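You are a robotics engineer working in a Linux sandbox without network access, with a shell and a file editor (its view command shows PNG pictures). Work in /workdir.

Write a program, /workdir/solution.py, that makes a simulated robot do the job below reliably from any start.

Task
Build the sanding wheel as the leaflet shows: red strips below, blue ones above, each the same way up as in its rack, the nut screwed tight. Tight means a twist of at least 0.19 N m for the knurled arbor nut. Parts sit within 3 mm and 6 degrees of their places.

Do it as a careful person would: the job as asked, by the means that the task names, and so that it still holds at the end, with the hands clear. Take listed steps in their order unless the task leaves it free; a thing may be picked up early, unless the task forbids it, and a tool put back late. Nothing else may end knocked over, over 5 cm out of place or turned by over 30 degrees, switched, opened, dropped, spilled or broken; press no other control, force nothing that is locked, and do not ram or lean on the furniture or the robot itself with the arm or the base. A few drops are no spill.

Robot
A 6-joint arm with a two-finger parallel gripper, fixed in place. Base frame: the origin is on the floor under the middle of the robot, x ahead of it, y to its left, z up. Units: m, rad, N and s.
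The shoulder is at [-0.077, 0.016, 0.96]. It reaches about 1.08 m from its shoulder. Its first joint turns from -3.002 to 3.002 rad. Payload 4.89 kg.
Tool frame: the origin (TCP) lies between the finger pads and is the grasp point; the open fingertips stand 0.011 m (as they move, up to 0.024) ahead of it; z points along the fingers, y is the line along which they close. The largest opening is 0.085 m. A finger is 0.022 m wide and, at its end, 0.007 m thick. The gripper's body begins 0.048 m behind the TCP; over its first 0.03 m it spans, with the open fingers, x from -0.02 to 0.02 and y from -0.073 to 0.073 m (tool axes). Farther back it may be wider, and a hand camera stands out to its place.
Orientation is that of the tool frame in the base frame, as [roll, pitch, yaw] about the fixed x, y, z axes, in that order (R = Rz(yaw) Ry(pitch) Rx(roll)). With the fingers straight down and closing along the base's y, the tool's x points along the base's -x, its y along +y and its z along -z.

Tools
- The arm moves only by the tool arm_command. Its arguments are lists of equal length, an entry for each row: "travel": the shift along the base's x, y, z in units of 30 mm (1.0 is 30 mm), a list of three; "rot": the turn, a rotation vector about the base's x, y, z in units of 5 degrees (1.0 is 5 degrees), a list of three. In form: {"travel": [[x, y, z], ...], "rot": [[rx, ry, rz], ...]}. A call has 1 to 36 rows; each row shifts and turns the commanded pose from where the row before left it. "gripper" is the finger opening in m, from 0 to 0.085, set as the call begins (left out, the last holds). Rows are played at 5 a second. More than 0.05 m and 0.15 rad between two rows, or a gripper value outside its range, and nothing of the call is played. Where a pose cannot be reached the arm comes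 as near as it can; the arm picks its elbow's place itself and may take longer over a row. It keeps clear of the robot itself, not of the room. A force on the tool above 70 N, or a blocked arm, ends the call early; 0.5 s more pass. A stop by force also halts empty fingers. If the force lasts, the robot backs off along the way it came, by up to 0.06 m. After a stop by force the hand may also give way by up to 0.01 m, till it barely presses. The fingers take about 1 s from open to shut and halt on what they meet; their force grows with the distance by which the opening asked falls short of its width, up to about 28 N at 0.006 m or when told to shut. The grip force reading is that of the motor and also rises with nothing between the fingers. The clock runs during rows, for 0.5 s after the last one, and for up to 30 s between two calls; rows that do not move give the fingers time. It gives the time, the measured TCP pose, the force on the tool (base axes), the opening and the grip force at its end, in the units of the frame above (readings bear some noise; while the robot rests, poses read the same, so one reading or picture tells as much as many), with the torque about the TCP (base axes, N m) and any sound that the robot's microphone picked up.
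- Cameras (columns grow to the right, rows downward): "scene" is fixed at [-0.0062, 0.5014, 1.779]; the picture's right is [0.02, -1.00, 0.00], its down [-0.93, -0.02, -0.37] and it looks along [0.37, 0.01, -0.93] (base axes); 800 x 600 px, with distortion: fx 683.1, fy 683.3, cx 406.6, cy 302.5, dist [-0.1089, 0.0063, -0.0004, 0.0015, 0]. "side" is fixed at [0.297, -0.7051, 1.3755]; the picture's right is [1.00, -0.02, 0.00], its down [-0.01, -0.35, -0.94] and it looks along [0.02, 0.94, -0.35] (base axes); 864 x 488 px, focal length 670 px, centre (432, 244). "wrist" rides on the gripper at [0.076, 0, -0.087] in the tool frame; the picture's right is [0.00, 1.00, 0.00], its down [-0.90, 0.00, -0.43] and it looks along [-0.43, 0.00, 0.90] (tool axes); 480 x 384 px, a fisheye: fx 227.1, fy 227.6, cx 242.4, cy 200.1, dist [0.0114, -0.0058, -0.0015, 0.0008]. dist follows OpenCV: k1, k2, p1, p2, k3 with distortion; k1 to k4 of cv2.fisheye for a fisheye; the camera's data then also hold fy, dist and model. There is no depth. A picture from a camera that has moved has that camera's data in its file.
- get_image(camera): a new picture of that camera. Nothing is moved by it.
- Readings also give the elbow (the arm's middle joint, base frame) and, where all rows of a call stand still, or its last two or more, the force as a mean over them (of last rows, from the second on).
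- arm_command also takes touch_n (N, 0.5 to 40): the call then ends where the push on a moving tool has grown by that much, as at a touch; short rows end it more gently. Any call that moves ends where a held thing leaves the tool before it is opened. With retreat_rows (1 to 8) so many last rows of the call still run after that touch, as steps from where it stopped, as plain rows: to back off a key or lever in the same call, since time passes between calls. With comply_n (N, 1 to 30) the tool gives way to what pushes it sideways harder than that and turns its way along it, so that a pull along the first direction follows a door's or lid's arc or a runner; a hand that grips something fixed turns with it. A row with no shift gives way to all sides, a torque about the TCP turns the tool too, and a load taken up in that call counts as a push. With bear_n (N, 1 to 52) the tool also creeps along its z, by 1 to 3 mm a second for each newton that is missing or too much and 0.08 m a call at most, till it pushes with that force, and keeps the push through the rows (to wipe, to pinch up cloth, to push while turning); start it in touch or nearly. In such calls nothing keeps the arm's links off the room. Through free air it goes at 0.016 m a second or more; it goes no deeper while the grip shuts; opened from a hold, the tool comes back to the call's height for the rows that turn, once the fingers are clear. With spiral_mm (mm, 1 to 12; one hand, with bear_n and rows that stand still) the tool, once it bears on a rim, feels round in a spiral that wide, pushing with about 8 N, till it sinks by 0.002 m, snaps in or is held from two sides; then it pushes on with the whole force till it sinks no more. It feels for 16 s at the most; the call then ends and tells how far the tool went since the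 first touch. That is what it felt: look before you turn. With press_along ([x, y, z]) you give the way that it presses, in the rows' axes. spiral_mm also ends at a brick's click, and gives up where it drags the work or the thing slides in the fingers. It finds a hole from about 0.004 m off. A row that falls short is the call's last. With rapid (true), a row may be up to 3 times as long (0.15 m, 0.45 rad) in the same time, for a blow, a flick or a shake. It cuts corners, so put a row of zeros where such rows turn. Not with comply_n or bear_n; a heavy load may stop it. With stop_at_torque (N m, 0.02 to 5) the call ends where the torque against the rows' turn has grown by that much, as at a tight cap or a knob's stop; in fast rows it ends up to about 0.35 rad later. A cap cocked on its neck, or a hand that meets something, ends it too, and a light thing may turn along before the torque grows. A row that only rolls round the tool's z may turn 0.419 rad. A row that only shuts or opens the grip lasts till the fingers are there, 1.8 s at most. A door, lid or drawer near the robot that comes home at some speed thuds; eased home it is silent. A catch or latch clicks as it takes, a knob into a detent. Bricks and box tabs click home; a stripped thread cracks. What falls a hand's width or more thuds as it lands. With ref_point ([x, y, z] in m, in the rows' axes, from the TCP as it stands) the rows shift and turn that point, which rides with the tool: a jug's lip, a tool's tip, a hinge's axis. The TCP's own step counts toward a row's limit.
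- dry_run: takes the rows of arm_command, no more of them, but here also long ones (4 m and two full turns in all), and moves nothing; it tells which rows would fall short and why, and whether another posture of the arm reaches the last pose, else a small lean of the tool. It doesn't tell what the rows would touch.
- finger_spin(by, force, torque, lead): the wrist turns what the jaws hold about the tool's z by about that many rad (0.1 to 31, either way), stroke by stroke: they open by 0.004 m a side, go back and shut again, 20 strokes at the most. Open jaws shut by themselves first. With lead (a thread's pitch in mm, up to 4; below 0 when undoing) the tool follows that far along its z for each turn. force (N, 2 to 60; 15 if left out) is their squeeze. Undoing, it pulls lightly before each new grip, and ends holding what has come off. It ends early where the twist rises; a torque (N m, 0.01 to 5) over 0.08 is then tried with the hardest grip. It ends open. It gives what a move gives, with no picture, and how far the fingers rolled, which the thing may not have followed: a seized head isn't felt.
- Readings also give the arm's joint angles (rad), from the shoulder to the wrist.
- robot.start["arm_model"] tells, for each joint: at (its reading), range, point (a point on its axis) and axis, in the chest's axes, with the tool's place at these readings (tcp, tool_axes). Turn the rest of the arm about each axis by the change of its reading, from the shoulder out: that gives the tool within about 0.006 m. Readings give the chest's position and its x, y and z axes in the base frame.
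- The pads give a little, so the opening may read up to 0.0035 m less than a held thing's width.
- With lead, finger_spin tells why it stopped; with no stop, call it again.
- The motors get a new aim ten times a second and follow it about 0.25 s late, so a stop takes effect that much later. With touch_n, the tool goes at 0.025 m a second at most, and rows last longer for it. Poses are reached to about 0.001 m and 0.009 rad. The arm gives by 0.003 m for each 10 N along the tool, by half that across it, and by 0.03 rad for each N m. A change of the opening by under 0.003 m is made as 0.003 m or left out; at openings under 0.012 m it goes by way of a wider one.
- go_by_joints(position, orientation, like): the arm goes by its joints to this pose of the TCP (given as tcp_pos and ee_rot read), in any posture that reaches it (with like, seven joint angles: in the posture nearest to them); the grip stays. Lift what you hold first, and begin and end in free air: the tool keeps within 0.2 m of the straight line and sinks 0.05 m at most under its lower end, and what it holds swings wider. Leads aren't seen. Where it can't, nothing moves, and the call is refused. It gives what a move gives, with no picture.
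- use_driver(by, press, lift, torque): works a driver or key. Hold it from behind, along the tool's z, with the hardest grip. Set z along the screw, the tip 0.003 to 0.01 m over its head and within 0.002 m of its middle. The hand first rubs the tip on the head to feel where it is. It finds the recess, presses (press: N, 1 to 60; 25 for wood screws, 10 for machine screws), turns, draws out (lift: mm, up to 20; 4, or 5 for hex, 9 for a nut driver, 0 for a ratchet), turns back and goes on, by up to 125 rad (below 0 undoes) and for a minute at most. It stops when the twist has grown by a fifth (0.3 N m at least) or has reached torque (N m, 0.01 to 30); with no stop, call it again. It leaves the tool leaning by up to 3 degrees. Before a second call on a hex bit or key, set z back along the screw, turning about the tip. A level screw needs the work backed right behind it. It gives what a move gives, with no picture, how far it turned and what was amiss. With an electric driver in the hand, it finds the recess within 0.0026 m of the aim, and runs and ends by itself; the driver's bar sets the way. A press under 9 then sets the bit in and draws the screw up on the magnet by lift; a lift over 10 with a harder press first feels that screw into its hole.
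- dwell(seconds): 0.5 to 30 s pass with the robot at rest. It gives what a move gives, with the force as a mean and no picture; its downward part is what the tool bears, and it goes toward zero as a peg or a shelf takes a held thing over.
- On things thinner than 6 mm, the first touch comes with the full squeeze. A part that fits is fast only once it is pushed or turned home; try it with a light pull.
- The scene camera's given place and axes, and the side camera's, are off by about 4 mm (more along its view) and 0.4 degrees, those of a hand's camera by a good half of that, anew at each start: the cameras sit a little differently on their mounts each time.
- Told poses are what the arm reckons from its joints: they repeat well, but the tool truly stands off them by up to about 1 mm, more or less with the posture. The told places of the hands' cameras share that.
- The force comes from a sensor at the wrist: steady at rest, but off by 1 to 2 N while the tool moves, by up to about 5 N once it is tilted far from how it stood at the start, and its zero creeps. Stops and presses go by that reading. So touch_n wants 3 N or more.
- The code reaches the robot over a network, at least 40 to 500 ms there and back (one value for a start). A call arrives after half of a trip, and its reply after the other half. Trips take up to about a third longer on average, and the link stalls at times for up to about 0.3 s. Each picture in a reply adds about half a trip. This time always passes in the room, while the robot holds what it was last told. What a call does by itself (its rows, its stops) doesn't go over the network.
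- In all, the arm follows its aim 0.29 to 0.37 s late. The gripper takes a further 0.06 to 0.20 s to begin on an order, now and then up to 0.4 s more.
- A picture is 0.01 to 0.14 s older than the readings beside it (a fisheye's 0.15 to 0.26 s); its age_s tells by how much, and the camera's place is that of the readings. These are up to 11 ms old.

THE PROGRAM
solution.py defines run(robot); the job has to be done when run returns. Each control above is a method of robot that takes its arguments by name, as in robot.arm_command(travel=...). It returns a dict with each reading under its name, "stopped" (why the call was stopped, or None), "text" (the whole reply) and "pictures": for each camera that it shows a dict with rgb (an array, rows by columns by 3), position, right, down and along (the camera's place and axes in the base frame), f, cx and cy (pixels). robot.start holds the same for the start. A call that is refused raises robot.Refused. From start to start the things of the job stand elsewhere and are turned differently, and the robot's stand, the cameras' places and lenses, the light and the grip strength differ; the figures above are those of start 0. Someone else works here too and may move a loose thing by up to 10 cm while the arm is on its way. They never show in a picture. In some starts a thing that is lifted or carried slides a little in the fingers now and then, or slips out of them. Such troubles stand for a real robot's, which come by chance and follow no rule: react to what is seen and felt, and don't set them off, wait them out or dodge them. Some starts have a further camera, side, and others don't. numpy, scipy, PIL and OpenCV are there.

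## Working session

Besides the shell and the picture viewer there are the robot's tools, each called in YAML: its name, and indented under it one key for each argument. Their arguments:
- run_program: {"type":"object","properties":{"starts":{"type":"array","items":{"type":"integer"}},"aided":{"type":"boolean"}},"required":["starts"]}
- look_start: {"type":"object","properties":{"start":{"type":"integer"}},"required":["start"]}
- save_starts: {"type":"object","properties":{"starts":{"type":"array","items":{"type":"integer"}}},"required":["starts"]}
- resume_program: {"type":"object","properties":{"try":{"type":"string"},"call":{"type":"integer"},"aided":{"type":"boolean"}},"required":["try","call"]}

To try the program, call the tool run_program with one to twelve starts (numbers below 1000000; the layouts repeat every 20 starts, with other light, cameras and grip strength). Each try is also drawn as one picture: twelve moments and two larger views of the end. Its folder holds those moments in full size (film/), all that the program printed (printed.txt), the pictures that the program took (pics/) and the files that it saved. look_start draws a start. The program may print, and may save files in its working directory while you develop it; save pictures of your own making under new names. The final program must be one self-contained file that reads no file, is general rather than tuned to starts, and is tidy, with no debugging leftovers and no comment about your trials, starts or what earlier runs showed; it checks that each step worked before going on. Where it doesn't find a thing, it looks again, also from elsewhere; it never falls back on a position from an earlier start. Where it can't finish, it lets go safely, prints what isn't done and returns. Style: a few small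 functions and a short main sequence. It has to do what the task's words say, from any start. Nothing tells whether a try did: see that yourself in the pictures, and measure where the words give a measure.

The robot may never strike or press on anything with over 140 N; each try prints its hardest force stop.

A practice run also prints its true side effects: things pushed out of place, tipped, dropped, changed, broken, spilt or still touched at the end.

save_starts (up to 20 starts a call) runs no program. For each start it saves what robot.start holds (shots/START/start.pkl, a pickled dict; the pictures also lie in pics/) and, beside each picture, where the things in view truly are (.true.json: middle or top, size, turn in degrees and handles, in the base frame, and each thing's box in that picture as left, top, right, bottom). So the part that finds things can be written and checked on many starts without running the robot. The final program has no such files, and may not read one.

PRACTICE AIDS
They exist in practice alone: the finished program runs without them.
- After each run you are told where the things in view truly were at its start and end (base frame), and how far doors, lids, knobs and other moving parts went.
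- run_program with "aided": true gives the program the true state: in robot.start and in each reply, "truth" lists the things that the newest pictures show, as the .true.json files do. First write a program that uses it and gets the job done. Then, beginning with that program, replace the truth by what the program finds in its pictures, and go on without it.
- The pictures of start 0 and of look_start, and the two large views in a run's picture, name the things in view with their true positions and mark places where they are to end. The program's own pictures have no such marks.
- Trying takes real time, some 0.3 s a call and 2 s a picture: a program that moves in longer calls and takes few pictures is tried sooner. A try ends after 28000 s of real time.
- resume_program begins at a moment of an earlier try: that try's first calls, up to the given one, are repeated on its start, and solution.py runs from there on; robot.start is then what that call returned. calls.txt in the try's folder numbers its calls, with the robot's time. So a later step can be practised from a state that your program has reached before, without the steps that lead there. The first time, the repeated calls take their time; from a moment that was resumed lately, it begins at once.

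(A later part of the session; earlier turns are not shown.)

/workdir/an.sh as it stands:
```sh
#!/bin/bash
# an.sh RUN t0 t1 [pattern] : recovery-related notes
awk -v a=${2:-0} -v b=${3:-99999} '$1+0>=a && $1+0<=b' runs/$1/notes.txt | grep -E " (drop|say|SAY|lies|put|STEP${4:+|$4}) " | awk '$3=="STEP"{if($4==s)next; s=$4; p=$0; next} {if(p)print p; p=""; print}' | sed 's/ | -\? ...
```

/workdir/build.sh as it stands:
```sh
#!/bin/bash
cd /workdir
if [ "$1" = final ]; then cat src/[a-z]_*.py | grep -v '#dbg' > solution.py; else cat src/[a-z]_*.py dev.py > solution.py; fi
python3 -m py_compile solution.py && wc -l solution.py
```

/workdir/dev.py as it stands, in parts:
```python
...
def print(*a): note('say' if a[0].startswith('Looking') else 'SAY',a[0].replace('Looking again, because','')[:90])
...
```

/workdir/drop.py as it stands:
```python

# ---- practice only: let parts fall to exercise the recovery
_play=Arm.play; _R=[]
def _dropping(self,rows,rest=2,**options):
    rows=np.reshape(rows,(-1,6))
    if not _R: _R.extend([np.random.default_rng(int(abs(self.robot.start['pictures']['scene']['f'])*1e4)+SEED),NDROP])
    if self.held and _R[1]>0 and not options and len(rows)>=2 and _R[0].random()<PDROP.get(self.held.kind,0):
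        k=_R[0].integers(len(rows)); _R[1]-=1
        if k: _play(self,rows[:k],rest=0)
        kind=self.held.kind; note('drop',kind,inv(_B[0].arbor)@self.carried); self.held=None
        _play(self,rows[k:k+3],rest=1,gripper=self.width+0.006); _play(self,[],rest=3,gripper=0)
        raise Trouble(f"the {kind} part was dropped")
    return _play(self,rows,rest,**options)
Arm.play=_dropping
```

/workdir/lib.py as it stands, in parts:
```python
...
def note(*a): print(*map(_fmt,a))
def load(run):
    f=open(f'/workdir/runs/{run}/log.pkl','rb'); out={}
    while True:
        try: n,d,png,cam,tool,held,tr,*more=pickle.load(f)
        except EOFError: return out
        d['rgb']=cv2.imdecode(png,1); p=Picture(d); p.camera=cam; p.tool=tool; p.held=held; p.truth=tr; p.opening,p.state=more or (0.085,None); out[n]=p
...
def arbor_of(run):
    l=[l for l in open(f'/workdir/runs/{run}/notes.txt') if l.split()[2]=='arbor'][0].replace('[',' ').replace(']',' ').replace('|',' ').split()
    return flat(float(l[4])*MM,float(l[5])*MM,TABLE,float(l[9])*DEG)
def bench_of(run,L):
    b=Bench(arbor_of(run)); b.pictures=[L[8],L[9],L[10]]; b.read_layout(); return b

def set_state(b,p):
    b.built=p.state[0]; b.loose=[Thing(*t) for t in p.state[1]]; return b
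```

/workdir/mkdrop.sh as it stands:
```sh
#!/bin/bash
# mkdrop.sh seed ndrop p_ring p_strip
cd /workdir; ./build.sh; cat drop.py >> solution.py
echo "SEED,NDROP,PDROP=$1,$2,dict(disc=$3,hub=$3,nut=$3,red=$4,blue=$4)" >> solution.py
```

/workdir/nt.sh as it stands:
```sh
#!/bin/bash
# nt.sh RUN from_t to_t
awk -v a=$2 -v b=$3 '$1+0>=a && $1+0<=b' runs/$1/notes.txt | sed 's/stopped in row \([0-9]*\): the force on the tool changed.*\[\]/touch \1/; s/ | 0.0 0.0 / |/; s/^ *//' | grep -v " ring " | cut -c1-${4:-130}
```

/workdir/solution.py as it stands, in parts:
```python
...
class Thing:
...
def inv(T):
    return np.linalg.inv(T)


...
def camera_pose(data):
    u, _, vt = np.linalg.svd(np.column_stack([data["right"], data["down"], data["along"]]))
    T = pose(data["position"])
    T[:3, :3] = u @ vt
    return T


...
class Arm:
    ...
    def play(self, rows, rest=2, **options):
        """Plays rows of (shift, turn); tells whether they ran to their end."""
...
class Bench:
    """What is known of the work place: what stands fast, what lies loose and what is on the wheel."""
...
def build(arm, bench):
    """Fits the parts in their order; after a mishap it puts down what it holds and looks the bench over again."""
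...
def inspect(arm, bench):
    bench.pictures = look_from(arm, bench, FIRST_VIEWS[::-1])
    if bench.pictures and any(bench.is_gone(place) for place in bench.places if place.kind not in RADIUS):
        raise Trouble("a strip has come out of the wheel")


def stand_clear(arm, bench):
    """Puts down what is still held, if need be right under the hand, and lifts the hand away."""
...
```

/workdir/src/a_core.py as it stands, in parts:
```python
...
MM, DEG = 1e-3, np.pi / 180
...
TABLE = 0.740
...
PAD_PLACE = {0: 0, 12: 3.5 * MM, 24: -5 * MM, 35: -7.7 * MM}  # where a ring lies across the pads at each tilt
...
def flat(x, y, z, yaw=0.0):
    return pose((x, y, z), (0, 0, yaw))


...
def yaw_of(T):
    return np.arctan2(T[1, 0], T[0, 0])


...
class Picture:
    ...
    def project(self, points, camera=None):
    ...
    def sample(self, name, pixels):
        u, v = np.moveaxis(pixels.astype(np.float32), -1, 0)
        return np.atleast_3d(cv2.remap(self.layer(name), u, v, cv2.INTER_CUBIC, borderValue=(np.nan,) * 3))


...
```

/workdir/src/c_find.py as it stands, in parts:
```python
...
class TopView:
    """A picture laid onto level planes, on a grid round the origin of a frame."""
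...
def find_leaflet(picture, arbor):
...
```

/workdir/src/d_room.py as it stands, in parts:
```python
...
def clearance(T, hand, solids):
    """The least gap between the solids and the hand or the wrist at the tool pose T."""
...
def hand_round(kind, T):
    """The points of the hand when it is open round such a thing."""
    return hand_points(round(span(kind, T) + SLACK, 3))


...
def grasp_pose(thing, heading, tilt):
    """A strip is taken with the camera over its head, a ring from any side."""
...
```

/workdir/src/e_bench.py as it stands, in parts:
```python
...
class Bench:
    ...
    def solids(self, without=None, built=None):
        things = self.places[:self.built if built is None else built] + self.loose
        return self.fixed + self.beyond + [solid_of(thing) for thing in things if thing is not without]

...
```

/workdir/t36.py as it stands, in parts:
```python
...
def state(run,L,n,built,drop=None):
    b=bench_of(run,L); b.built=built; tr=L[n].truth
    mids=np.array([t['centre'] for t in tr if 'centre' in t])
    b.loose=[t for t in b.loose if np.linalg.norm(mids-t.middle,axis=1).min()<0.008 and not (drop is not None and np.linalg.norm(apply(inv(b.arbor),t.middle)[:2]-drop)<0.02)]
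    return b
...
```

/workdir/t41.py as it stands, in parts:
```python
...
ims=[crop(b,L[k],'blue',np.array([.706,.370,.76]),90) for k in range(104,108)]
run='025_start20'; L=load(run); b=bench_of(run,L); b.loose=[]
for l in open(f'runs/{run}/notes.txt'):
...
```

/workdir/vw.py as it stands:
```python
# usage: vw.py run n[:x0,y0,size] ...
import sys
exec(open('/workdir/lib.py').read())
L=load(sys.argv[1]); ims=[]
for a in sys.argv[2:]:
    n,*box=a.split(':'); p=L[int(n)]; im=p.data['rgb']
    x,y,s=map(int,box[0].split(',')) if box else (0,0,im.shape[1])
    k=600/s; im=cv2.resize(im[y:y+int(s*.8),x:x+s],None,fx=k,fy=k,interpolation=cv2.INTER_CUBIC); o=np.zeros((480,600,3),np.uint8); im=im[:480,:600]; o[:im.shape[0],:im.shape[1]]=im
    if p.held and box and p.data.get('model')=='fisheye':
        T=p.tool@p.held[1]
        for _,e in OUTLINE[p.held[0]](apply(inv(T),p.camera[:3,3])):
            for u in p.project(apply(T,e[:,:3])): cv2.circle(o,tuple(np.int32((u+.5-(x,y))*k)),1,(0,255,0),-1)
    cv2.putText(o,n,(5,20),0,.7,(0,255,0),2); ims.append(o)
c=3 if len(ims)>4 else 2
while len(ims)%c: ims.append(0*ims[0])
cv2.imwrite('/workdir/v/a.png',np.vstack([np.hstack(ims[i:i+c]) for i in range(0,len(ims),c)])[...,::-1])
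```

```bash
cd /workdir && cat > mkres.py <<'E'
# usage: mkres.py RUN n  -> solution.py that goes on from the state at picture n of RUN
import sys,base64
exec(open('/workdir/lib.py').read())
run_=sys.argv[1]; L=load(run_); p=L[int(sys.argv[2])]; C=camera_pose(p.data); b=set_state(bench_of(run_,L),p)
S=dict(mount=inv(p.tool)@C,correction=inv(C)@p.camera,arbor=b.arbor,places=[(t.kind,t.pose) for t in b.places],built=b.built,loose=p.state[1],fixed=b.fixed,beyond=b.beyond,table=b.table,held=p.held)
def plain(v):
    if isinstance(v,np.ndarray): return ('A',v.tolist())
    if isinstance(v,(list,tuple)): return [plain(x) for x in v]
    return v
head=f'''
_S={ {k:plain(v) for k,v in S.items()} }
def _un(v): return np.array(v[1]) if isinstance(v,tuple) else [_un(x) for x in v] if isinstance(v,list) else v
def run(robot):
    S={{k:_un(v) for k,v in _S.items()}}
    arm=Arm.__new__(Arm); arm.robot,arm.reply=robot,robot.start
    arm.mount,arm.correction,arm.held=S['mount'],S['correction'],S['held'] and Thing(*S['held'])
    b=Bench(S['arbor']); b.places=[Thing(*t) for t in S['places']]; b.loose=[Thing(*t) for t in S['loose']]
    b.built,b.fixed,b.beyond,b.table=S['built'],S['fixed'],S['beyond'],S['table']
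    try:
        arm.play([],rest=1); build(arm,b); inspect(arm,b); print('The wheel is built')
    except Trouble as t: print('Not done '+str(t))
    stand_clear(arm,b)
'''
src=''.join(open(f).read() for f in sorted(glob.glob('/workdir/src/[a-z]_*.py')))
open('solution.py','w').write(src+open('dev.py').read()+head)
E
python3 mkres.py 026_start27 210 && python3 -m py_compile solution.py; grep -n "p21[01] " runs/026_start27/notes.txt | cut -c1-80; sed -n 1010,1030p runs/026_start27/calls.txt
```

```text
423: 1546 p210 ring nut 1.962 [-28.8 -120.0 18.5 | 0.0 0.0 -0.0]
424: 1546 p210 STEP 17 nut
425: 1552 p210 take nut [-28.8 -120.0 18.5 | 0.0 0.0 -0.0] [-28.8 -120.0 25.9 | 
426: 1552 p211 refit nut 0.480 [-0.0 -1.5 0.0 | 0.0 0.0 0.0]
1010 1531.8 s arm_command
1011 1532.0 s dry_run
1012 1534.1 s arm_command
1013 1536.7 s arm_command
1014 1536.8 s get_image
1015 1537.0 s dry_run
1016 1538.0 s arm_command
1017 1540.9 s arm_command
1018 1541.0 s get_image
1019 1541.2 s dry_run
1020 1542.2 s arm_command
1021 1545.9 s arm_command
1022 1546.0 s get_image
1023 1546.5 s dry_run
1024 1547.5 s arm_command
1025 1552.0 s arm_command
1026 1552.2 s get_image
1027 1553.8 s arm_command
1028 1556.5 s arm_command
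1029 1558.3 s arm_command
1030 1558.4 s get_image
```

resume_program:
  try: "026_start27"
  call: 1022
  aided: true

```text
start 27: the program ran to its end; ended at 1912 s after 144 calls; force stops 0; side effects: none; picture: runs/027_start27/film.png
truly, at the start (base frame, m): flange disc middle [0.154, 0.584, 0.744], turned 46.0 degrees; flange disc middle [0.28, 0.395, 0.744], turned 39.0 degrees; flange disc middle [0.481, 0.483, 0.744], turned -118.0 degrees; slotted hub middle [0.212, 0.458, 0.758], turned 42.0 degrees; long sanding strip middle [0.251, 0.678, 0.763], turned 46.0 degrees; long sanding strip middle [0.278, 0.651, 0.763], turned 46.0 degrees; long sanding strip middle [0.306, 0.625, 0.763], turned 46.0 degrees; long sanding strip middle [0.333, 0.598, 0.763], turned 46.0 degrees; long sanding strip middle [0.36, 0.571, 0.763], turned 46.0 degrees; long sanding strip middle [0.387, 0.545, 0.763], turned 46.0 degrees; slotted hub middle [0.476, 0.232, 0.758], turned -53.0 degrees; short sanding strip middle [0.5, 0.347, 0.763], turned 54.0 degrees; short sanding strip middle [0.531, 0.325, 0.763], turned 54.0 degrees; short sanding strip middle [0.561, 0.303, 0.763], turned 54.0 degrees; short sanding strip middle [0.592, 0.281, 0.763], turned 54.0 degrees; short sanding strip middle [0.623, 0.259, 0.763], turned 54.0 degrees
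truly, at the end (base frame, m): flange disc middle [0.446, 0.431, 0.902], turned 50.0 degrees; flange disc middle [0.445, 0.432, 0.858], turned -51.0 degrees; flange disc middle [0.446, 0.432, 0.814], turned -131.0 degrees; slotted hub middle [0.445, 0.431, 0.88], turned 14.0 degrees; long sanding strip middle [0.415, 0.462, 0.835], turned 134.0 degrees; long sanding strip middle [0.457, 0.473, 0.835], turned 74.0 degrees; long sanding strip middle [0.404, 0.421, 0.835], turned -166.0 degrees; long sanding strip middle [0.487, 0.441, 0.835], turned 14.0 degrees; long sanding strip middle [0.433, 0.39, 0.835], turned -106.0 degrees; long sanding strip middle [0.475, 0.4, 0.835], turned -46.0 degrees; slotted hub middle [0.445, 0.431, 0.836], turned 74.0 degrees; short sanding strip middle [0.42, 0.457, 0.879], turned 134.0 degrees; short sanding strip middle [0.471, 0.405, 0.879], turned -45.0 degrees; short sanding strip middle [0.455, 0.466, 0.879], turned 74.0 degrees; short sanding strip middle [0.41, 0.422, 0.879], turned -166.0 degrees; short sanding strip middle [0.48, 0.44, 0.879], turned 14.0 degrees
 1902 p28 SAY The wheel is built
```

```bash
cd /workdir && ./nt.sh 027_start27 0 9999 | grep -v "still in" ; grep "still in" runs/027_start27/notes.txt | tail -12 | awk '{printf "%s ",$5}'
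```

```text
1561 p3 STEP 17 nut
1568 p3 take nut [-28.8 -120.7 18.5 |0.0] [-28.8 -120.7 25.9 | -180.0 0.0 -118.9] 0.010
1568 p4 refit nut 0.000 [-1.6 -3.8 0.0 |0.0]
1568 p4 say  the nut part is not where it was.
1599 p11 clue nut 0.727 [-26.0, -122.0, 5.0]
1599 p11 clue nut 0.392 [238.0, 238.0, 105.0]
1599 p11 clue nut 0.306 [226.0, 244.0, 55.0]
1599 p11 clue nut 0.275 [238.0, 202.0, 165.0]
1618 p15 fits [339.3 365.9 740.0 | 180.0 0.0 172.7] [55, 58, 54, 43, 40, 52, 43, 40, 52, 61, 57, 54]
1618 p15 necks [(54, 0.0), (54, -0.2)]
1618 p15 lies nut 0.884 [339.1 365.8 740.0 | 180.0 0.0 173.8]
1618 p15 STEP 17 nut
1629 p15 take nut [-28.4 -121.0 0.0 | -180.0 0.0 -141.1] [-22.8 -127.9 26.7 | 180.0 30.0 -51.1] 0.011
1629 p16 refit nut 0.997 [-0.2 -1.1 0.0 |5.4]
1645 p16 put nut [34.0 -151.6 17.5 | -90.0 5.4 105.0]
1647 p16   reply touch 7 F [0.8, 0.7, -0.3] w 0.035
1647 p16 lower nut [0.2 -1.3 -0.3 | 0.1 0.3 -0.0]
1657 p16 take nut [34.0 -151.6 17.5 | -90.0 5.4 105.0] [27.5 -152.3 27.6 | -172.4 44.7 -159.6] 0.010
1657 p17 refit nut 0.988 [0.2 -0.0 4.9 | 0.0 0.1 0.0]
1671 p17 put nut [40.0 -150.0 18.5 |120.0]
1673 p17   reply touch 6 F [0.1, 0.8, 0.5] w 0.035
1673 p17 lower nut [0.7 -0.2 4.8 | -0.3 -0.0 0.1]
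1681 p17 take nut [40.0 -150.0 18.5 |120.0] [40.0 -150.0 25.9 | -180.0 0.0 -110.9] 0.012
1681 p18 refit nut 0.800 [0.6 1.7 0.0 |-0.0]
1687 p19 held nut 0.680 [0.5 0.1 -0.2 |-0.0]
1689 p19 rooms [3, 3, 3, 3, 3, 3, 3, 3, 3, 3, 3, 2, 2, 2, 2, 2, 2, 2, 2, 2, 2, 2, 2, -1000]
1693 p20 held nut 0.580 [0.1 0.0 -0.4 | -0.0 0.0 -0.0]
1697 p20   reply touch 9 F [0.6, 0.9, -0.5] w 0.036
1697 p20 lower nut [-0.0 -0.1 9.3 | -0.1 -0.1 0.1]
1700 p21 on arbor nut 0.800 0.941 [-0.1 0.4 8.0 |0.0]
1704 p22 on arbor nut 0.918 0.949 [0.3 0.9 7.7 |0.0]
1706 p22 spin None 18.326 [0.7 0.3 11.7 | 179.1 0.2 111.5]
1777 p23 on arbor nut 0.940 0.989 [0.1 0.0 4.8 |0.0]
1779 p23 spin None 15.708 [1.0 0.6 9.2 | 179.3 0.0 111.3]
1847 p24 on arbor nut 0.780 0.953 [0.3 -0.0 0.7 |0.0]
1850 p24 spin the twist at the wrist rose to the torque asked for 3.508 [0.9 0.6 6.9 | 179.9 0.3 -109.1]
1889 p25 on arbor nut 0.796 0.956 [0.1 0.1 -0.1 |0.0]
1902 p28 SAY The wheel is built
-0.164 0.355 0.490 0.477 0.491 0.064 0.313 0.428 0.411 0.455 0.500 0.367 
```

```bash
cd /workdir && ./mkdrop.sh 1 6 0.14 0.09
```

```text
1409 solution.py
```

run_program:
  starts: [25,26,28,31,32,34,37,38]
  aided: true

```text
start 25: the program ran to its end; ended at 1206 s after 933 calls; force stops 0; side effects: none; picture: runs/028_start25/film.png
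truly, at the start (base frame, m): flange disc middle [0.226, 0.34, 0.744], turned 146.0 degrees; flange disc middle [0.327, 0.376, 0.744], turned -56.0 degrees; flange disc middle [0.396, 0.325, 0.744], turned 134.0 degrees; slotted hub middle [0.375, 0.229, 0.758], turned 99.0 degrees; long sanding strip middle [0.263, 0.587, 0.763], turned 48.0 degrees; long sanding strip middle [0.291, 0.561, 0.763], turned 48.0 degrees; long sanding strip middle [0.319, 0.536, 0.763], turned 48.0 degrees; long sanding strip middle [0.348, 0.511, 0.763], turned 48.0 degrees; long sanding strip middle [0.376, 0.485, 0.763], turned 48.0 degrees; long sanding strip middle [0.404, 0.46, 0.763], turned 48.0 degrees; slotted hub middle [0.462, 0.191, 0.758], turned 141.0 degrees; short sanding strip middle [0.536, 0.31, 0.763], turned 33.0 degrees; short sanding strip middle [0.557, 0.279, 0.763], turned 33.0 degrees; short sanding strip middle [0.578, 0.247, 0.763], turned 33.0 degrees; short sanding strip middle [0.599, 0.215, 0.763], turned 33.0 degrees; short sanding strip middle [0.62, 0.183, 0.763], turned 33.0 degrees
truly, at the end (base frame, m): flange disc middle [0.226, 0.34, 0.744], turned 146.0 degrees; flange disc middle [0.445, 0.361, 0.814], turned -86.0 degrees; flange disc middle [0.128, 0.13, 0.05], turned 28.0 degrees; slotted hub middle [0.445, 0.36, 0.836], turned 76.0 degrees; long sanding strip middle [0.267, 0.585, 0.763], turned 48.0 degrees; long sanding strip middle [0.295, 0.559, 0.763], turned 48.0 degrees; long sanding strip middle [0.323, 0.534, 0.763], turned 48.0 degrees; long sanding strip middle [0.351, 0.508, 0.763], turned 48.0 degrees; long sanding strip middle [0.491, 0.272, 0.744], turned -82.0 degrees; long sanding strip middle [0.368, 0.227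, 0.757], turned 44.0 degrees; slotted hub middle [0.462, 0.191, 0.758], turned 141.0 degrees; short sanding strip middle [0.536, 0.31, 0.763], turned 33.0 degrees; short sanding strip middle [0.564, 0.284, 0.763], turned 33.0 degrees; short sanding strip middle [0.578, 0.247, 0.763], turned 33.0 degrees; short sanding strip middle [0.599, 0.215, 0.763], turned 33.0 degrees; short sanding strip middle [0.62, 0.183, 0.763], turned 33.0 degrees
 1198 p215 SAY The wheel is not finished, because a red strip is not down in its slot. Parts not yet put

start 26: the program ran to its end; ended at 1945 s after 921 calls; force stops 0; side effects: none; picture: runs/028_start26/film.png
truly, at the start (base frame, m): flange disc middle [0.209, 0.439, 0.744], turned 53.0 degrees; flange disc middle [0.166, 0.54, 0.744], turned -38.0 degrees; flange disc middle [0.569, 0.124, 0.744], turned 175.0 degrees; slotted hub middle [0.407, 0.351, 0.758], turned -149.0 degrees; long sanding strip middle [0.254, 0.596, 0.763], turned 53.0 degrees; long sanding strip middle [0.284, 0.573, 0.763], turned 53.0 degrees; long sanding strip middle [0.314, 0.55, 0.763], turned 53.0 degrees; long sanding strip middle [0.345, 0.527, 0.763], turned 53.0 degrees; long sanding strip middle [0.375, 0.505, 0.763], turned 53.0 degrees; long sanding strip middle [0.405, 0.482, 0.763], turned 53.0 degrees; slotted hub middle [0.305, 0.409, 0.758], turned -115.0 degrees; short sanding strip middle [0.542, 0.344, 0.763], turned 32.0 degrees; short sanding strip middle [0.562, 0.311, 0.763], turned 32.0 degrees; short sanding strip middle [0.583, 0.279, 0.763], turned 32.0 degrees; short sanding strip middle [0.603, 0.247, 0.763], turned 32.0 degrees; short sanding strip middle [0.623, 0.215, 0.763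], turned 32.0 degrees
truly, at the end (base frame, m): flange disc middle [0.481, 0.397, 0.814], turned -165.0 degrees; flange disc middle [0.481, 0.396, 0.902], turned 71.0 degrees; flange disc middle [0.481, 0.396, 0.858], turned -173.0 degrees; slotted hub middle [0.481, 0.396, 0.836], turned -47.0 degrees; long sanding strip middle [0.451, 0.427, 0.835], turned 133.0 degrees; long sanding strip middle [0.439, 0.386, 0.835], turned -167.0 degrees; long sanding strip middle [0.493, 0.437, 0.835], turned 73.0 degrees; long sanding strip middle [0.468, 0.355, 0.835], turned -107.0 degrees; long sanding strip middle [0.523, 0.406, 0.835], turned 13.0 degrees; long sanding strip middle [0.51, 0.365, 0.835], turned -47.0 degrees; slotted hub middle [0.481, 0.396, 0.88], turned -107.0 degrees; short sanding strip middle [0.491, 0.431, 0.879], turned 74.0 degrees; short sanding strip middle [0.446, 0.387, 0.879], turned -166.0 degrees; short sanding strip middle [0.456, 0.422, 0.879], turned 134.0 degrees; short sanding strip middle [0.516, 0.405, 0.879], turned 13.0 degrees; short sanding strip middle [0.506, 0.37, 0.879], turned -46.0 degrees
 1933 p195 SAY The wheel is built and the nut is tight.

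start 28: the program ran to its end; ended at 1471 s after 860 calls; force stops 0; side effects: none; picture: runs/028_start28/film.png
truly, at the start (base frame, m): flange disc middle [0.314, 0.719, 0.744], turned 145.0 degrees; flange disc middle [0.493, 0.429, 0.744], turned 119.0 degrees; flange disc middle [0.601, 0.293, 0.744], turned 3.0 degrees; slotted hub middle [0.263, 0.636, 0.758], turned -96.0 degrees; long sanding strip middle [0.341, 0.811, 0.763], turned 46.0 degrees; long sanding strip middle [0.368, 0.784, 0.763], turned 46.0 degrees; long sanding strip middle [0.395, 0.758, 0.763], turned 46.0 degrees; long sanding strip middle [0.422, 0.731, 0.763], turned 46.0 degrees; long sanding strip middle [0.45, 0.705, 0.763], turned 46.0 degrees; long sanding strip middle [0.477, 0.679, 0.763], turned 46.0 degrees; slotted hub middle [0.39, 0.531, 0.758], turned 3.0 degrees; short sanding strip middle [0.569, 0.497, 0.763], turned 47.0 degrees; short sanding strip middle [0.596, 0.471, 0.763], turned 47.0 degrees; short sanding strip middle [0.624, 0.445, 0.763], turned 47.0 degrees; short sanding strip middle [0.652, 0.418, 0.763], turned 47.0 degrees; short sanding strip middle [0.679, 0.392, 0.763], turned 47.0 degrees
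truly, at the end (base frame, m): flange disc middle [0.516, 0.573, 0.858], turned -147.0 degrees; flange disc middle [0.517, 0.573, 0.814], turned 116.0 degrees; flange disc middle [0.517, 0.572, 0.902], turned -14.0 degrees; slotted hub middle [0.516, 0.573, 0.88], turned -167.0 degrees; long sanding strip middle [0.486, 0.603, 0.835], turned 136.0 degrees; long sanding strip middle [0.527, 0.614, 0.835], turned 76.0 degrees; long sanding strip middle [0.475, 0.561, 0.835], turned -164.0 degrees; long sanding strip middle [0.558, 0.584, 0.835], turned 16.0 degrees; long sanding strip middle [0.506, 0.531, 0.835], turned -104.0 degrees; long sanding strip middle [0.547, 0.543, 0.835], turned -44.0 degrees; slotted hub middle [0.516, 0.573, 0.836], turned -44.0 degrees; short sanding strip middle [0.491, 0.599, 0.879], turned 134.0 degrees; short sanding strip middle [0.526, 0.607, 0.879], turned 73.0 degrees; short sanding strip middle [0.481, 0.564, 0.879], turned -167.0 degrees; short sanding strip middle [0.551, 0.581, 0.879], turned 13.0 degrees; short sanding strip middle [0.506, 0.538, 0.879], turned -107.0 degrees
 1460 p140 SAY The wheel is built and the nut is tight.

start 31: the program ran to its end; ended at 1115 s after 605 calls; force stops 0; side effects: none; picture: runs/028_start31/film.png
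truly, at the start (base frame, m): flange disc middle [0.273, 0.405, 0.744], turned 169.0 degrees; flange disc middle [0.074, 0.631, 0.744], turned -68.0 degrees; flange disc middle [0.516, 0.295, 0.744], turned 39.0 degrees; slotted hub middle [0.177, 0.51, 0.758], turned 125.0 degrees; long sanding strip middle [0.211, 0.652, 0.763], turned 46.0 degrees; long sanding strip middle [0.239, 0.625, 0.763], turned 46.0 degrees; long sanding strip middle [0.266, 0.599, 0.763], turned 46.0 degrees; long sanding strip middle [0.294, 0.573, 0.763], turned 46.0 degrees; long sanding strip middle [0.321, 0.547, 0.763], turned 46.0 degrees; long sanding strip middle [0.349, 0.521, 0.763], turned 46.0 degrees; slotted hub middle [0.436, 0.259, 0.758], turned -29.0 degrees; short sanding strip middle [0.502, 0.431, 0.763], turned 45.0 degrees; short sanding strip middle [0.529, 0.405, 0.763], turned 45.0 degrees; short sanding strip middle [0.556, 0.378, 0.763], turned 45.0 degrees; short sanding strip middle [0.583, 0.351, 0.763], turned 45.0 degrees; short sanding strip middle [0.61, 0.324, 0.763], turned 45.0 degrees
truly, at the end (base frame, m): flange disc middle [0.41, 0.467, 0.814], turned 153.0 degrees; flange disc middle [0.411, 0.467, 0.902], turned 38.0 degrees; flange disc middle [0.41, 0.467, 0.858], turned 38.0 degrees; slotted hub middle [0.41, 0.467, 0.836], turned 136.0 degrees; long sanding strip middle [0.379, 0.496, 0.835], turned 136.0 degrees; long sanding strip middle [0.369, 0.455, 0.835], turned -164.0 degrees; long sanding strip middle [0.421, 0.508, 0.835], turned 76.0 degrees; long sanding strip middle [0.451, 0.478, 0.835], turned 16.0 degrees; long sanding strip middle [0.441, 0.437, 0.835], turned -44.0 degrees; long sanding strip middle [0.4, 0.425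, 0.835], turned -104.0 degrees; slotted hub middle [0.41, 0.467, 0.88], turned 135.0 degrees; short sanding strip middle [0.375, 0.458, 0.879], turned -166.0 degrees; short sanding strip middle [0.385, 0.492, 0.879], turned 134.0 degrees; short sanding strip middle [0.42, 0.501, 0.879], turned 75.0 degrees; short sanding strip middle [0.401, 0.432, 0.879], turned -104.0 degrees; short sanding strip middle [0.445, 0.475, 0.879], turned 15.0 degrees
 1105 p135 SAY The wheel is built and the nut is tight.

start 32: the program ran to its end; ended at 1159 s after 648 calls; force stops 0; side effects: none; picture: runs/028_start32/film.png
truly, at the start (base frame, m): flange disc middle [0.115, 0.63, 0.744], turned 108.0 degrees; flange disc middle [0.294, 0.426, 0.744], turned -167.0 degrees; flange disc middle [0.473, 0.232, 0.744], turned -109.0 degrees; slotted hub middle [0.204, 0.498, 0.758], turned 77.0 degrees; long sanding strip middle [0.227, 0.721, 0.763], turned 34.0 degrees; long sanding strip middle [0.249, 0.69, 0.763], turned 34.0 degrees; long sanding strip middle [0.27, 0.658, 0.763], turned 34.0 degrees; long sanding strip middle [0.291, 0.626, 0.763], turned 34.0 degrees; long sanding strip middle [0.312, 0.595, 0.763], turned 34.0 degrees; long sanding strip middle [0.333, 0.563, 0.763], turned 34.0 degrees; slotted hub middle [0.351, 0.342, 0.758], turned 111.0 degrees; short sanding strip middle [0.478, 0.459, 0.763], turned 45.0 degrees; short sanding strip middle [0.505, 0.433, 0.763], turned 45.0 degrees; short sanding strip middle [0.532, 0.406, 0.763], turned 45.0 degrees; short sanding strip middle [0.559, 0.379, 0.763], turned 45.0 degrees; short sanding strip middle [0.586, 0.352, 0.763], turned 45.0 degrees
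truly, at the end (base frame, m): flange disc middle [0.375, 0.503, 0.902], turned 48.0 degrees; flange disc middle [0.374, 0.502, 0.814], turned 87.0 degrees; flange disc middle [0.374, 0.502, 0.858], turned -109.0 degrees; slotted hub middle [0.375, 0.502, 0.88], turned 75.0 degrees; long sanding strip middle [0.344, 0.532, 0.835], turned 137.0 degrees; long sanding strip middle [0.334, 0.49, 0.835], turned -163.0 degrees; long sanding strip middle [0.416, 0.515, 0.835], turned 17.0 degrees; long sanding strip middle [0.365, 0.46, 0.835], turned -103.0 degrees; long sanding strip middle [0.406, 0.473, 0.835], turned -43.0 degrees; long sanding strip middle [0.385, 0.544, 0.835], turned 77.0 degrees; slotted hub middle [0.375, 0.502, 0.836], turned 137.0 degrees; short sanding strip middle [0.349, 0.527, 0.879], turned 135.0 degrees; short sanding strip middle [0.34, 0.493, 0.879], turned -165.0 degrees; short sanding strip middle [0.384, 0.537, 0.879], turned 75.0 degrees; short sanding strip middle [0.366, 0.467, 0.879], turned -105.0 degrees; short sanding strip middle [0.41, 0.512, 0.879], turned 15.0 degrees
 1149 p150 SAY The wheel is built and the nut is tight.

start 34: the program ran to its end; ended at 1018 s after 570 calls; force stops 0; side effects: none; picture: runs/028_start34/film.png
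truly, at the start (base frame, m): flange disc middle [0.249, 0.561, 0.744], turned 98.0 degrees; flange disc middle [0.407, 0.434, 0.744], turned 28.0 degrees; flange disc middle [0.605, 0.344, 0.744], turned 162.0 degrees; slotted hub middle [0.137, 0.701, 0.758], turned 21.0 degrees; long sanding strip middle [0.315, 0.721, 0.763], turned 27.0 degrees; long sanding strip middle [0.332, 0.687, 0.763], turned 27.0 degrees; long sanding strip middle [0.349, 0.653, 0.763], turned 27.0 degrees; long sanding strip middle [0.366, 0.619, 0.763], turned 27.0 degrees; long sanding strip middle [0.383, 0.585, 0.763], turned 27.0 degrees; long sanding strip middle [0.4, 0.552, 0.763], turned 27.0 degrees; slotted hub middle [0.513, 0.412, 0.758], turned 134.0 degrees; short sanding strip middle [0.565, 0.504, 0.763], turned 46.0 degrees; short sanding strip middle [0.592, 0.478, 0.763], turned 46.0 degrees; short sanding strip middle [0.62, 0.451, 0.763], turned 46.0 degrees; short sanding strip middle [0.647, 0.425, 0.763], turned 46.0 degrees; short sanding strip middle [0.674, 0.398, 0.763], turned 46.0 degrees
truly, at the end (base frame, m): flange disc middle [0.48, 0.537, 0.858], turned 116.0 degrees; flange disc middle [0.481, 0.538, 0.814], turned 56.0 degrees; flange disc middle [0.481, 0.537, 0.902], turned -143.0 degrees; slotted hub middle [0.481, 0.537, 0.88], turned 13.0 degrees; long sanding strip middle [0.449, 0.567, 0.835], turned 136.0 degrees; long sanding strip middle [0.439, 0.526, 0.835], turned -164.0 degrees; long sanding strip middle [0.49, 0.579, 0.835], turned 76.0 degrees; long sanding strip middle [0.47, 0.496, 0.835], turned -104.0 degrees; long sanding strip middle [0.522, 0.549, 0.835], turned 16.0 degrees; long sanding strip middle [0.511, 0.508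, 0.835], turned -44.0 degrees; slotted hub middle [0.481, 0.538, 0.836], turned 136.0 degrees; short sanding strip middle [0.445, 0.53, 0.879], turned -167.0 degrees; short sanding strip middle [0.456, 0.564, 0.879], turned 133.0 degrees; short sanding strip middle [0.491, 0.572, 0.879], turned 73.0 degrees; short sanding strip middle [0.471, 0.503, 0.879], turned -105.0 degrees; short sanding strip middle [0.516, 0.546, 0.879], turned 13.0 degrees
 1007 p124 SAY The wheel is built and the nut is tight.

start 37: the program ran to its end; ended at 1497 s after 866 calls; force stops 0; side effects: none; picture: runs/028_start37/film.png
truly, at the start (base frame, m): flange disc middle [0.234, 0.612, 0.744], turned -63.0 degrees; flange disc middle [0.271, 0.489, 0.744], turned 119.0 degrees; flange disc middle [0.536, 0.228, 0.744], turned 58.0 degrees; slotted hub middle [0.43, 0.777, 0.758], turned -74.0 degrees; long sanding strip middle [0.243, 0.724, 0.763], turned 51.0 degrees; long sanding strip middle [0.272, 0.7, 0.763], turned 51.0 degrees; long sanding strip middle [0.302, 0.676, 0.763], turned 51.0 degrees; long sanding strip middle [0.331, 0.652, 0.763], turned 51.0 degrees; long sanding strip middle [0.361, 0.628, 0.763], turned 51.0 degrees; long sanding strip middle [0.39, 0.604, 0.763], turned 51.0 degrees; slotted hub middle [0.464, 0.283, 0.758], turned -151.0 degrees; short sanding strip middle [0.548, 0.465, 0.763], turned 41.0 degrees; short sanding strip middle [0.573, 0.436, 0.763], turned 41.0 degrees; short sanding strip middle [0.597, 0.408, 0.763], turned 41.0 degrees; short sanding strip middle [0.622, 0.379, 0.763], turned 41.0 degrees; short sanding strip middle [0.647, 0.35, 0.763], turned 41.0 degrees
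truly, at the end (base frame, m): flange disc middle [0.446, 0.502, 0.858], turned -62.0 degrees; flange disc middle [0.446, 0.502, 0.814], turned 111.0 degrees; flange disc middle [0.446, 0.503, 0.902], turned 35.0 degrees; slotted hub middle [0.445, 0.502, 0.88], turned -164.0 degrees; long sanding strip middle [0.415, 0.532, 0.835], turned 137.0 degrees; long sanding strip middle [0.405, 0.49, 0.835], turned -163.0 degrees; long sanding strip middle [0.455, 0.544, 0.835], turned 77.0 degrees; long sanding strip middle [0.436, 0.46, 0.835], turned -103.0 degrees; long sanding strip middle [0.487, 0.515, 0.835], turned 17.0 degrees; long sanding strip middle [0.477, 0.473, 0.835], turned -43.0 degrees; slotted hub middle [0.446, 0.502, 0.836], turned -103.0 degrees; short sanding strip middle [0.453, 0.537, 0.879], turned 76.0 degrees; short sanding strip middle [0.419, 0.527, 0.879], turned 136.0 degrees; short sanding strip middle [0.411, 0.492, 0.879], turned -164.0 degrees; short sanding strip middle [0.472, 0.477, 0.879], turned -44.0 degrees; short sanding strip middle [0.437, 0.467, 0.879], turned -106.0 degrees
 1486 p186 SAY The wheel is built and the nut is tight.

start 38: the program ran to its end; ended at 1052 s after 718 calls; force stops 0; side effects: none; picture: runs/028_start38/film.png
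truly, at the start (base frame, m): flange disc middle [0.563, 0.133, 0.744], turned 174.0 degrees; flange disc middle [0.475, 0.265, 0.744], turned -148.0 degrees; flange disc middle [0.47, -0.03, 0.744], turned -20.0 degrees; slotted hub middle [0.572, -0.05, 0.758], turned 32.0 degrees; long sanding strip middle [0.588, 0.396, 0.763], turned 14.0 degrees; long sanding strip middle [0.598, 0.36, 0.763], turned 14.0 degrees; long sanding strip middle [0.607, 0.323, 0.763], turned 14.0 degrees; long sanding strip middle [0.616, 0.286, 0.763], turned 14.0 degrees; long sanding strip middle [0.626, 0.249, 0.763], turned 14.0 degrees; long sanding strip middle [0.635, 0.212, 0.763], turned 14.0 degrees; slotted hub middle [0.451, 0.071, 0.758], turned 44.0 degrees; short sanding strip middle [0.66, 0.0, 0.763], turned 0.0 degrees; short sanding strip middle [0.66, -0.038, 0.763], turned 0.0 degrees; short sanding strip middle [0.66, -0.076, 0.763], turned 0.0 degrees; short sanding strip middle [0.66, -0.114, 0.763], turned 0.0 degrees; short sanding strip middle [0.66, -0.152, 0.763], turned 0.0 degrees
truly, at the end (base frame, m): flange disc middle [0.62, 0.089, 0.814], turned 9.0 degrees; flange disc middle [0.62, 0.09, 0.902], turned -133.0 degrees; flange disc middle [0.62, 0.09, 0.858], turned 40.0 degrees; slotted hub middle [0.62, 0.09, 0.836], turned 30.0 degrees; long sanding strip middle [0.62, 0.133, 0.835], turned 90.0 degrees; long sanding strip middle [0.583, 0.112, 0.835], turned 150.0 degrees; long sanding strip middle [0.657, 0.111, 0.835], turned 30.0 degrees; long sanding strip middle [0.583, 0.069, 0.835], turned -150.0 degrees; long sanding strip middle [0.657, 0.068, 0.835], turned -30.0 degrees; long sanding strip middle [0.619, 0.047, 0.835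], turned -90.0 degrees; slotted hub middle [0.62, 0.09, 0.88], turned 89.0 degrees; short sanding strip middle [0.651, 0.107, 0.879], turned 28.0 degrees; short sanding strip middle [0.62, 0.126, 0.879], turned 88.0 degrees; short sanding strip middle [0.589, 0.108, 0.879], turned 149.0 degrees; short sanding strip middle [0.588, 0.072, 0.879], turned -151.0 degrees; short sanding strip middle [0.651, 0.071, 0.879], turned -31.0 degrees
 1041 p165 SAY The wheel is not finished, because the fingers did not shut on the nut part. Parts not yet
```

```bash
cd /workdir; ./an.sh 028_start25 0 9999 "take|refit" | head -90; echo; ./an.sh 028_start38 0 9999 | tail -40
```

```text
55 p10 take disc [-10 -60 8 |0] [-9 -65 23 | 180 -35 97] 0.005
55 p11 refit disc 1.000 [0 -0 0 |-0]
67 p12 drop disc [-11 -42 218 | 0 0 50]
70 p12 say  the disc part was dropped.
117 p22 lies disc 0.035 [90 515 774 | 51 29 129]
122 p23 lies disc 0.069 [86 488 798 | -1 -1 -173]
133 p26 lies disc 0.004 [104 501 793 | 65 46 63]
138 p27 lies disc 0.055 [65 509 795 | -0 -0 171]
154 p31 lies disc 0.257 [449 360 814 | 13 64 8]
162 p31 take disc [-95 -73 8 |0] [-98 -69 23 | 180 -35 -50] 0.011
162 p32 refit disc 0.956 [0 -0 0 |-0]
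186 p35 STEP 1 hub
191 p35 take hub [43 -142 36 |0] [46 -137 42 | -180 -35 -122] 0.012
191 p36 refit hub 0.765 [0 0 0 |25]
214 p39 STEP 2 red
221 p39 take red [-99 13 40 |92] [-99 36 47 | 180 0 -88] 0.006
221 p40 refit red 0.935 [2 -0 0 |0]
230 p41 drop red [-96 18 168 | -0 0 91]
233 p41 say  the red part was dropped.
276 p51 lies disc 0.042 [111 451 802 | -22 51 -124]
280 p52 lies disc 0.014 [79 488 792 | 23 -23 122]
291 p55 lies disc 0.631 [139 597 768 | -75 32 52]
306 p58 lies red 0.760 [138 574 791 | 34 -90 0]
320 p58 take red [-369 -66 51 | 79 -90 0] [-366 -49 88 | -180 0 -100] 0.005
320 p59 refit red -0.661 [-0 4 -3 | 9 0 0]
320 p59 say  the red part is not where it was.
364 p69 lies disc 0.413 [146 596 777 | -74 40 55]
378 p72 lies red 0.630 [149 579 794 | 49 -90 0]
393 p72 take red [-365 -55 54 | 95 -90 0] [-365 -52 94 | 180 45 -85] 0.003
393 p73 refit red -0.650 [0 -1 -9 | 1 0 0]
393 p73 say  the red part is not where it was.
439 p83 lies disc 0.047 [136 536 805 | -80 -33 100]
443 p84 lies disc 0.000 [97 515 826 | -0 0 159]
447 p85 lies disc 0.053 [72 502 793 | -2 1 -155]
458 p88 lies disc 0.013 [103 505 814 | -2 3 -92]
475 p92 lies disc 0.310 [439 347 815 | -87 23 147]
493 p96 lies red 0.800 [389 438 780 |48]
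506 p96 take red [-96 15 40 |93] [-97 38 47 | 180 0 -86] 0.007
506 p97 refit red 0.888 [-0 -0 0 |-0]
521 p99 drop red [63 -0 156 | 0 -0 0]
524 p99 say  the red part was dropped.
570 p109 lies disc 0.004 [117 492 790 | 80 5 69]
582 p112 lies disc 0.000 [115 536 809 | -88 -33 44]
594 p115 lies disc 0.000 [110 508 793 | 70 8 78]
606 p118 lies disc 0.000 [152 478 778 | 66 -47 88]
623 p122 lies disc 0.348 [448 360 805 | 73 59 98]
641 p126 lies red 0.731 [508 255 744 | 90 0 147]
659 p126 take red [117 -28 4 | 90 0 -167] [97 -51 23 | 180 0 102] 0.009
659 p127 refit red 0.892 [3 0 0 | 0 6 0]
666 p127 drop red [114 -28 14 | 90 0 -160]
670 p127 say  the red part was dropped.
718 p137 lies disc 0.052 [111 491 805 | 2 -7 82]
723 p138 lies disc 0.056 [88 487 794 | -36 -12 -154]
727 p139 lies disc 0.000 [96 510 821 | 40 10 38]
737 p142 lies disc 0.047 [139 547 779 | 10 75 -149]
754 p146 lies disc 0.243 [446 359 811 | -84 -41 -15]
772 p150 lies red 0.762 [508 260 744 | 90 0 150]
790 p150 take red [113 -26 4 | 90 0 -164] [94 -49 23 | 180 0 105] 0.008
790 p151 refit red -0.700 [4 0 -13 | 0 1 0]
790 p151 say  the red part is not where it was.
840 p161 lies disc 0.034 [80 506 779 | -0 2 -116]
844 p162 lies disc 0.051 [79 494 798 | -1 2 7]
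855 p165 lies disc 0.000 [132 505 796 | 19 70 -79]
860 p166 lies disc 0.012 [44 506 772 | -49 -59 -120]
876 p170 lies disc 0.226 [447 359 815 | -68 -72 -78]
895 p174 lies red 0.649 [450 301 744 | 90 0 150]
911 p174 take red [43 -37 4 | 90 0 -164] [27 -71 24 | 180 15 -74] 0.007
911 p175 refit red 0.828 [-1 0 -0 | 0 -2 -0]
922 p175 put red [70 -147 4 | 90 0 150]
933 p175 take red [70 -147 4 | 90 0 150] [45 -140 24 | -180 -45 -120] 0.007
933 p176 refit red 0.764 [-1 0 0 | 0 -0 -0]
954 p176 put red [40 -175 34 |90]
965 p176 take red [-137 12 40 |92] [-137 35 47 | 180 0 -88] 0.006
965 p177 refit red 0.935 [1 -2 0 |-0]
1038 p183 say  a red strip is not down in its slot.
1084 p193 lies disc 0.029 [118 490 815 | 1 -4 58]
1089 p194 lies disc 0.050 [88 511 816 | -41 9 -109]
1100 p197 lies disc 0.071 [79 513 802 | -0 -2 76]
1112 p200 lies disc 0.000 [115 501 801 | -43 -62 -142]
1129 p204 lies disc 0.317 [447 359 811 | 84 21 155]
1153 p208 take red [20 1 136 |0] [44 1 143 | -180 0 -179] 0.004
1153 p209 refit red 0.788 [2 -0 0 |-0]
1198 p215 say  a red strip is not down in its slot.
1198 p215 SAY The wheel is not finished, because a red strip is not down in its slot. Parts not yet put 

76 p18 lies hub 0.925 [449 70 776 |-165]
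141 p26 STEP 2 red
154 p28 drop red [-117 -9 60 | 0 0 104]
158 p28 say  the red part was dropped.
203 p39 lies hub 0.973 [450 71 776 |-120]
224 p43 lies red 0.795 [610 206 780 |13]
263 p48 STEP 3 red
280 p49 put blue [171 -85 34 |60]
743 p119 STEP 17 nut
743 p119 say  the nut part cannot be reached.
787 p127 lies nut 0.995 [779 -193 798 | -180 0 -105]
807 p128 say  the fingers did not shut on the nut part.
822 p131 say  the nut part cannot be reached.
865 p139 lies nut 0.971 [780 -188 798 | 180 0 18]
884 p140 say  the fingers did not shut on the nut part.
900 p143 say  the nut part cannot be reached.
946 p152 lies nut 0.930 [794 -183 801 |-76]
955 p153 say  the nut part is not where it was.
971 p156 say  the nut part cannot be reached.
1016 p164 lies nut 0.991 [780 -189 798 | -180 0 -121]
1041 p165 say  the fingers did not shut on the nut part.
1041 p165 SAY The wheel is not finished, because the fingers did not shut on the nut part. Parts not yet
```

```bash
cd /workdir && grep -E "ring nut" runs/028_start38/notes.txt | cut -c1-70 | head -12; ./nt.sh 028_start38 742 810 | grep -v "still in"; python3 vw.py 028_start38 10 122 126 128
```

```text
   40 p10 ring nut 1.305 [287.8 183.2 18.5 | 0.0 0.0 0.0]
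   58 p14 ring nut 1.504 [286.1 182.0 18.5 | 0.0 0.0 0.0]
  172 p31 ring nut 1.273 [287.9 183.6 18.5 | 0.0 0.0 0.0]
  186 p35 ring nut 1.504 [286.1 181.6 18.5 | 0.0 0.0 0.0]
  822 p131 ring nut 1.264 [287.5 183.6 18.5 | 0.0 0.0 0.0]
  900 p143 ring nut 1.397 [286.7 187.1 18.5 | 0.0 0.0 0.0]
  971 p156 ring nut 1.443 [287.5 183.4 18.5 | 0.0 0.0 0.0]
743 p119 on arbor disc 0.967 0.324 [-0.6 -0.2 -0.1 |-0.0]
743 p119 STEP 17 nut
743 p119 say  the nut part cannot be reached.
778 p126 clue nut 0.642 [280.0, 184.0, 15.0]
778 p126 clue nut 0.624 [268.0, 166.0, 55.0]
778 p126 clue nut 0.527 [268.0, 238.0, 85.0]
778 p126 clue nut 0.433 [256.0, 208.0, 125.0]
787 p127 fits [779.4 -191.5 810.7 |70.7] [19, 30, 28, 16, 25, 29, 16, 26, 28, 18, 28, 26]
787 p127 necks [(29, -0.02), (28, 0.0)]
787 p127 lies nut 0.995 [779.5 -193.2 798.2 | -180.0 0.0 -105.3]
787 p127 STEP 17 nut
797 p127 take nut [283.3 160.1 58.2 | 180.0 0.0 -15.4] [285.5 151.4 84.9 | 180.0 30.0 -75.4] 0.002
797 p128 refit nut 0.797 [7.6 9.1 0.0 | -0.0 0.0 -4.1]
807 p128 say  the fingers did not shut on the nut part.
```

View /workdir/v/a.png

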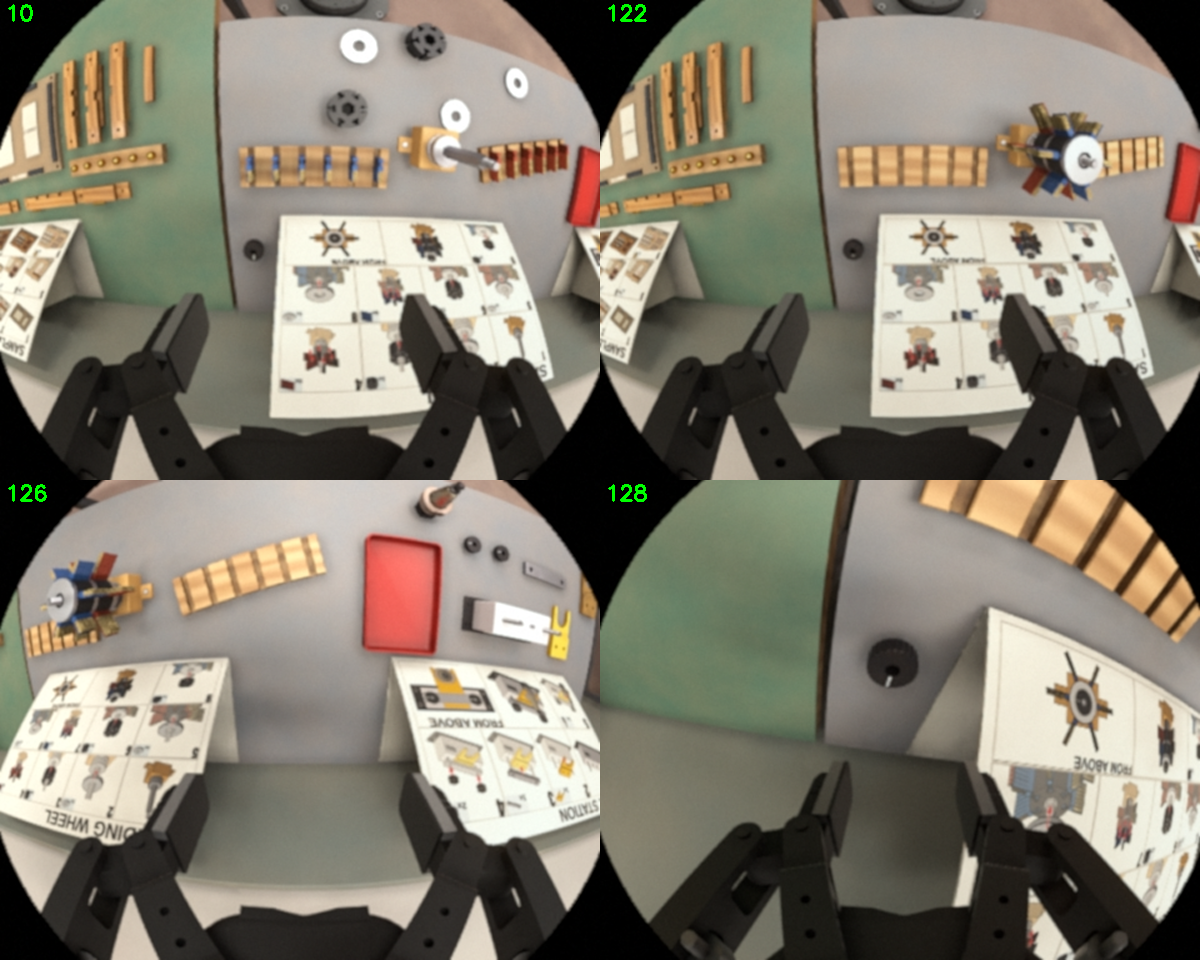

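```bash
cd /workdir && cat > t45.py <<'E'
exec(open('/workdir/lib.py').read())
run='028_start38'; L=load(run); b=set_state(bench_of(run,L),L[119]); A=b.arbor
nut=[t for t in b.loose if t.kind=='nut'][0]; note(inv(A)@nut.pose, A)
lf=find_leaflet(L[8],A); note('leaflet',inv(A)@lf, inv(lf)@nut.pose)
for n in (9,10,122): 
    l=find_leaflet(L[n],A); note(n, l is not None and inv(A)@l)
S=b.solids(nut)
for tilt in PAD_PLACE:
    out=[]
    for h in range(0,360,20):
        T=grasp_pose(nut,yaw_of(A)+h*DEG,tilt); hand=hand_round('nut',inv(T)@nut.pose)
        c=[clearance(T,hand,[s]) for s in S]; k=int(np.argmin(c)); out.append('%d:%.0f(%d)'%(h,c[k]/MM,k))
    print(tilt,*out)
print(len(b.fixed),len(b.beyond))
E
python3 t45.py
```

```text
[286.0 181.7 18.5 | 0.0 0.0 0.0] [618.9 89.8 740.0 | 0.0 0.0 -89.9]
leaflet [31.5 122.4 0.0 | 0.0 0.0 -0.5] [254.0 61.6 18.5 | 0.0 0.0 0.5]
9 [25.1 120.9 0.0 | 0.0 0.0 -1.6]
10 [31.5 119.8 0.0 | 0.0 0.0 0.9]
122 [31.4 119.7 0.0 | 0.0 0.0 0.8]
0 0:-17(7) 20:-7(7) 40:-15(7) 60:-26(7) 80:-25(7) 100:-23(7) 120:-24(7) 140:-46(7) 160:-45(7) 180:-17(7) 200:-7(7) 220:-15(7) 240:-26(7) 260:-25(7) 280:-23(7) 300:-15(7) 320:-18(7) 340:-17(7)
12 0:-23(7) 20:-23(7) 40:-32(7) 60:-26(7) 80:-21(7) 100:-16(7) 120:-10(7) 140:-21(7) 160:-23(11) 180:-28(11) 200:-27(11) 220:-20(11) 240:-15(7) 260:-24(7) 280:-33(7) 300:-43(7) 320:-38(7) 340:-38(7)
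24 0:-32(7) 20:-36(7) 40:-35(7) 60:-28(7) 80:-20(7) 100:-15(7) 120:-13(11) 140:-38(11) 160:-56(11) 180:-48(11) 200:-38(11) 220:-32(11) 240:-30(11) 260:-38(8) 280:-38(8) 300:-65(7) 320:-66(7) 340:-51(7)
35 0:-41(7) 20:-47(7) 40:-38(7) 60:-28(7) 80:-20(7) 100:-13(7) 120:-27(11) 140:-61(11) 160:-75(11) 180:-62(11) 200:-52(11) 220:-39(11) 240:-60(8) 260:-78(8) 280:-79(8) 300:-88(7) 320:-99(7) 340:-64(7)
7 5
```

```bash
cd /workdir && cat > t46.py <<'E'
exec(open('/workdir/lib.py').read())
ims=[]
for run in ['028_start38','028_start25','028_start28','028_start31','025_start19','025_start23','026_start16','025_start20']:
    L=load(run); A=arbor_of(run); row=[]
    for n,x in ((9,-0.45),(10,0.45)):
        v=TopView(L[n],A@flat(x,0.05,0),0.4,0.3,2*MM); v.points[...,2]=TABLE
        im=np.nan_to_num(L[n].sample('rgb',L[n].project(v.points))).clip(0,255).astype(np.uint8).copy()
        for xx in (0.44,0.55): 
            c=int((np.sign(x)*xx-x+0.4)/0.002); im[:,c]=(0,0,255)
        row.append(im[::-1])
    im=np.hstack(row).copy(); cv2.putText(im,run,(300,20),0,.6,(0,255,0),2); ims.append(im)
cv2.imwrite('v/a.png',np.vstack([np.hstack(ims[i:i+2]) for i in range(0,8,2)])[...,::-1])
E
python3 t46.py
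```

```text
(no output)
```

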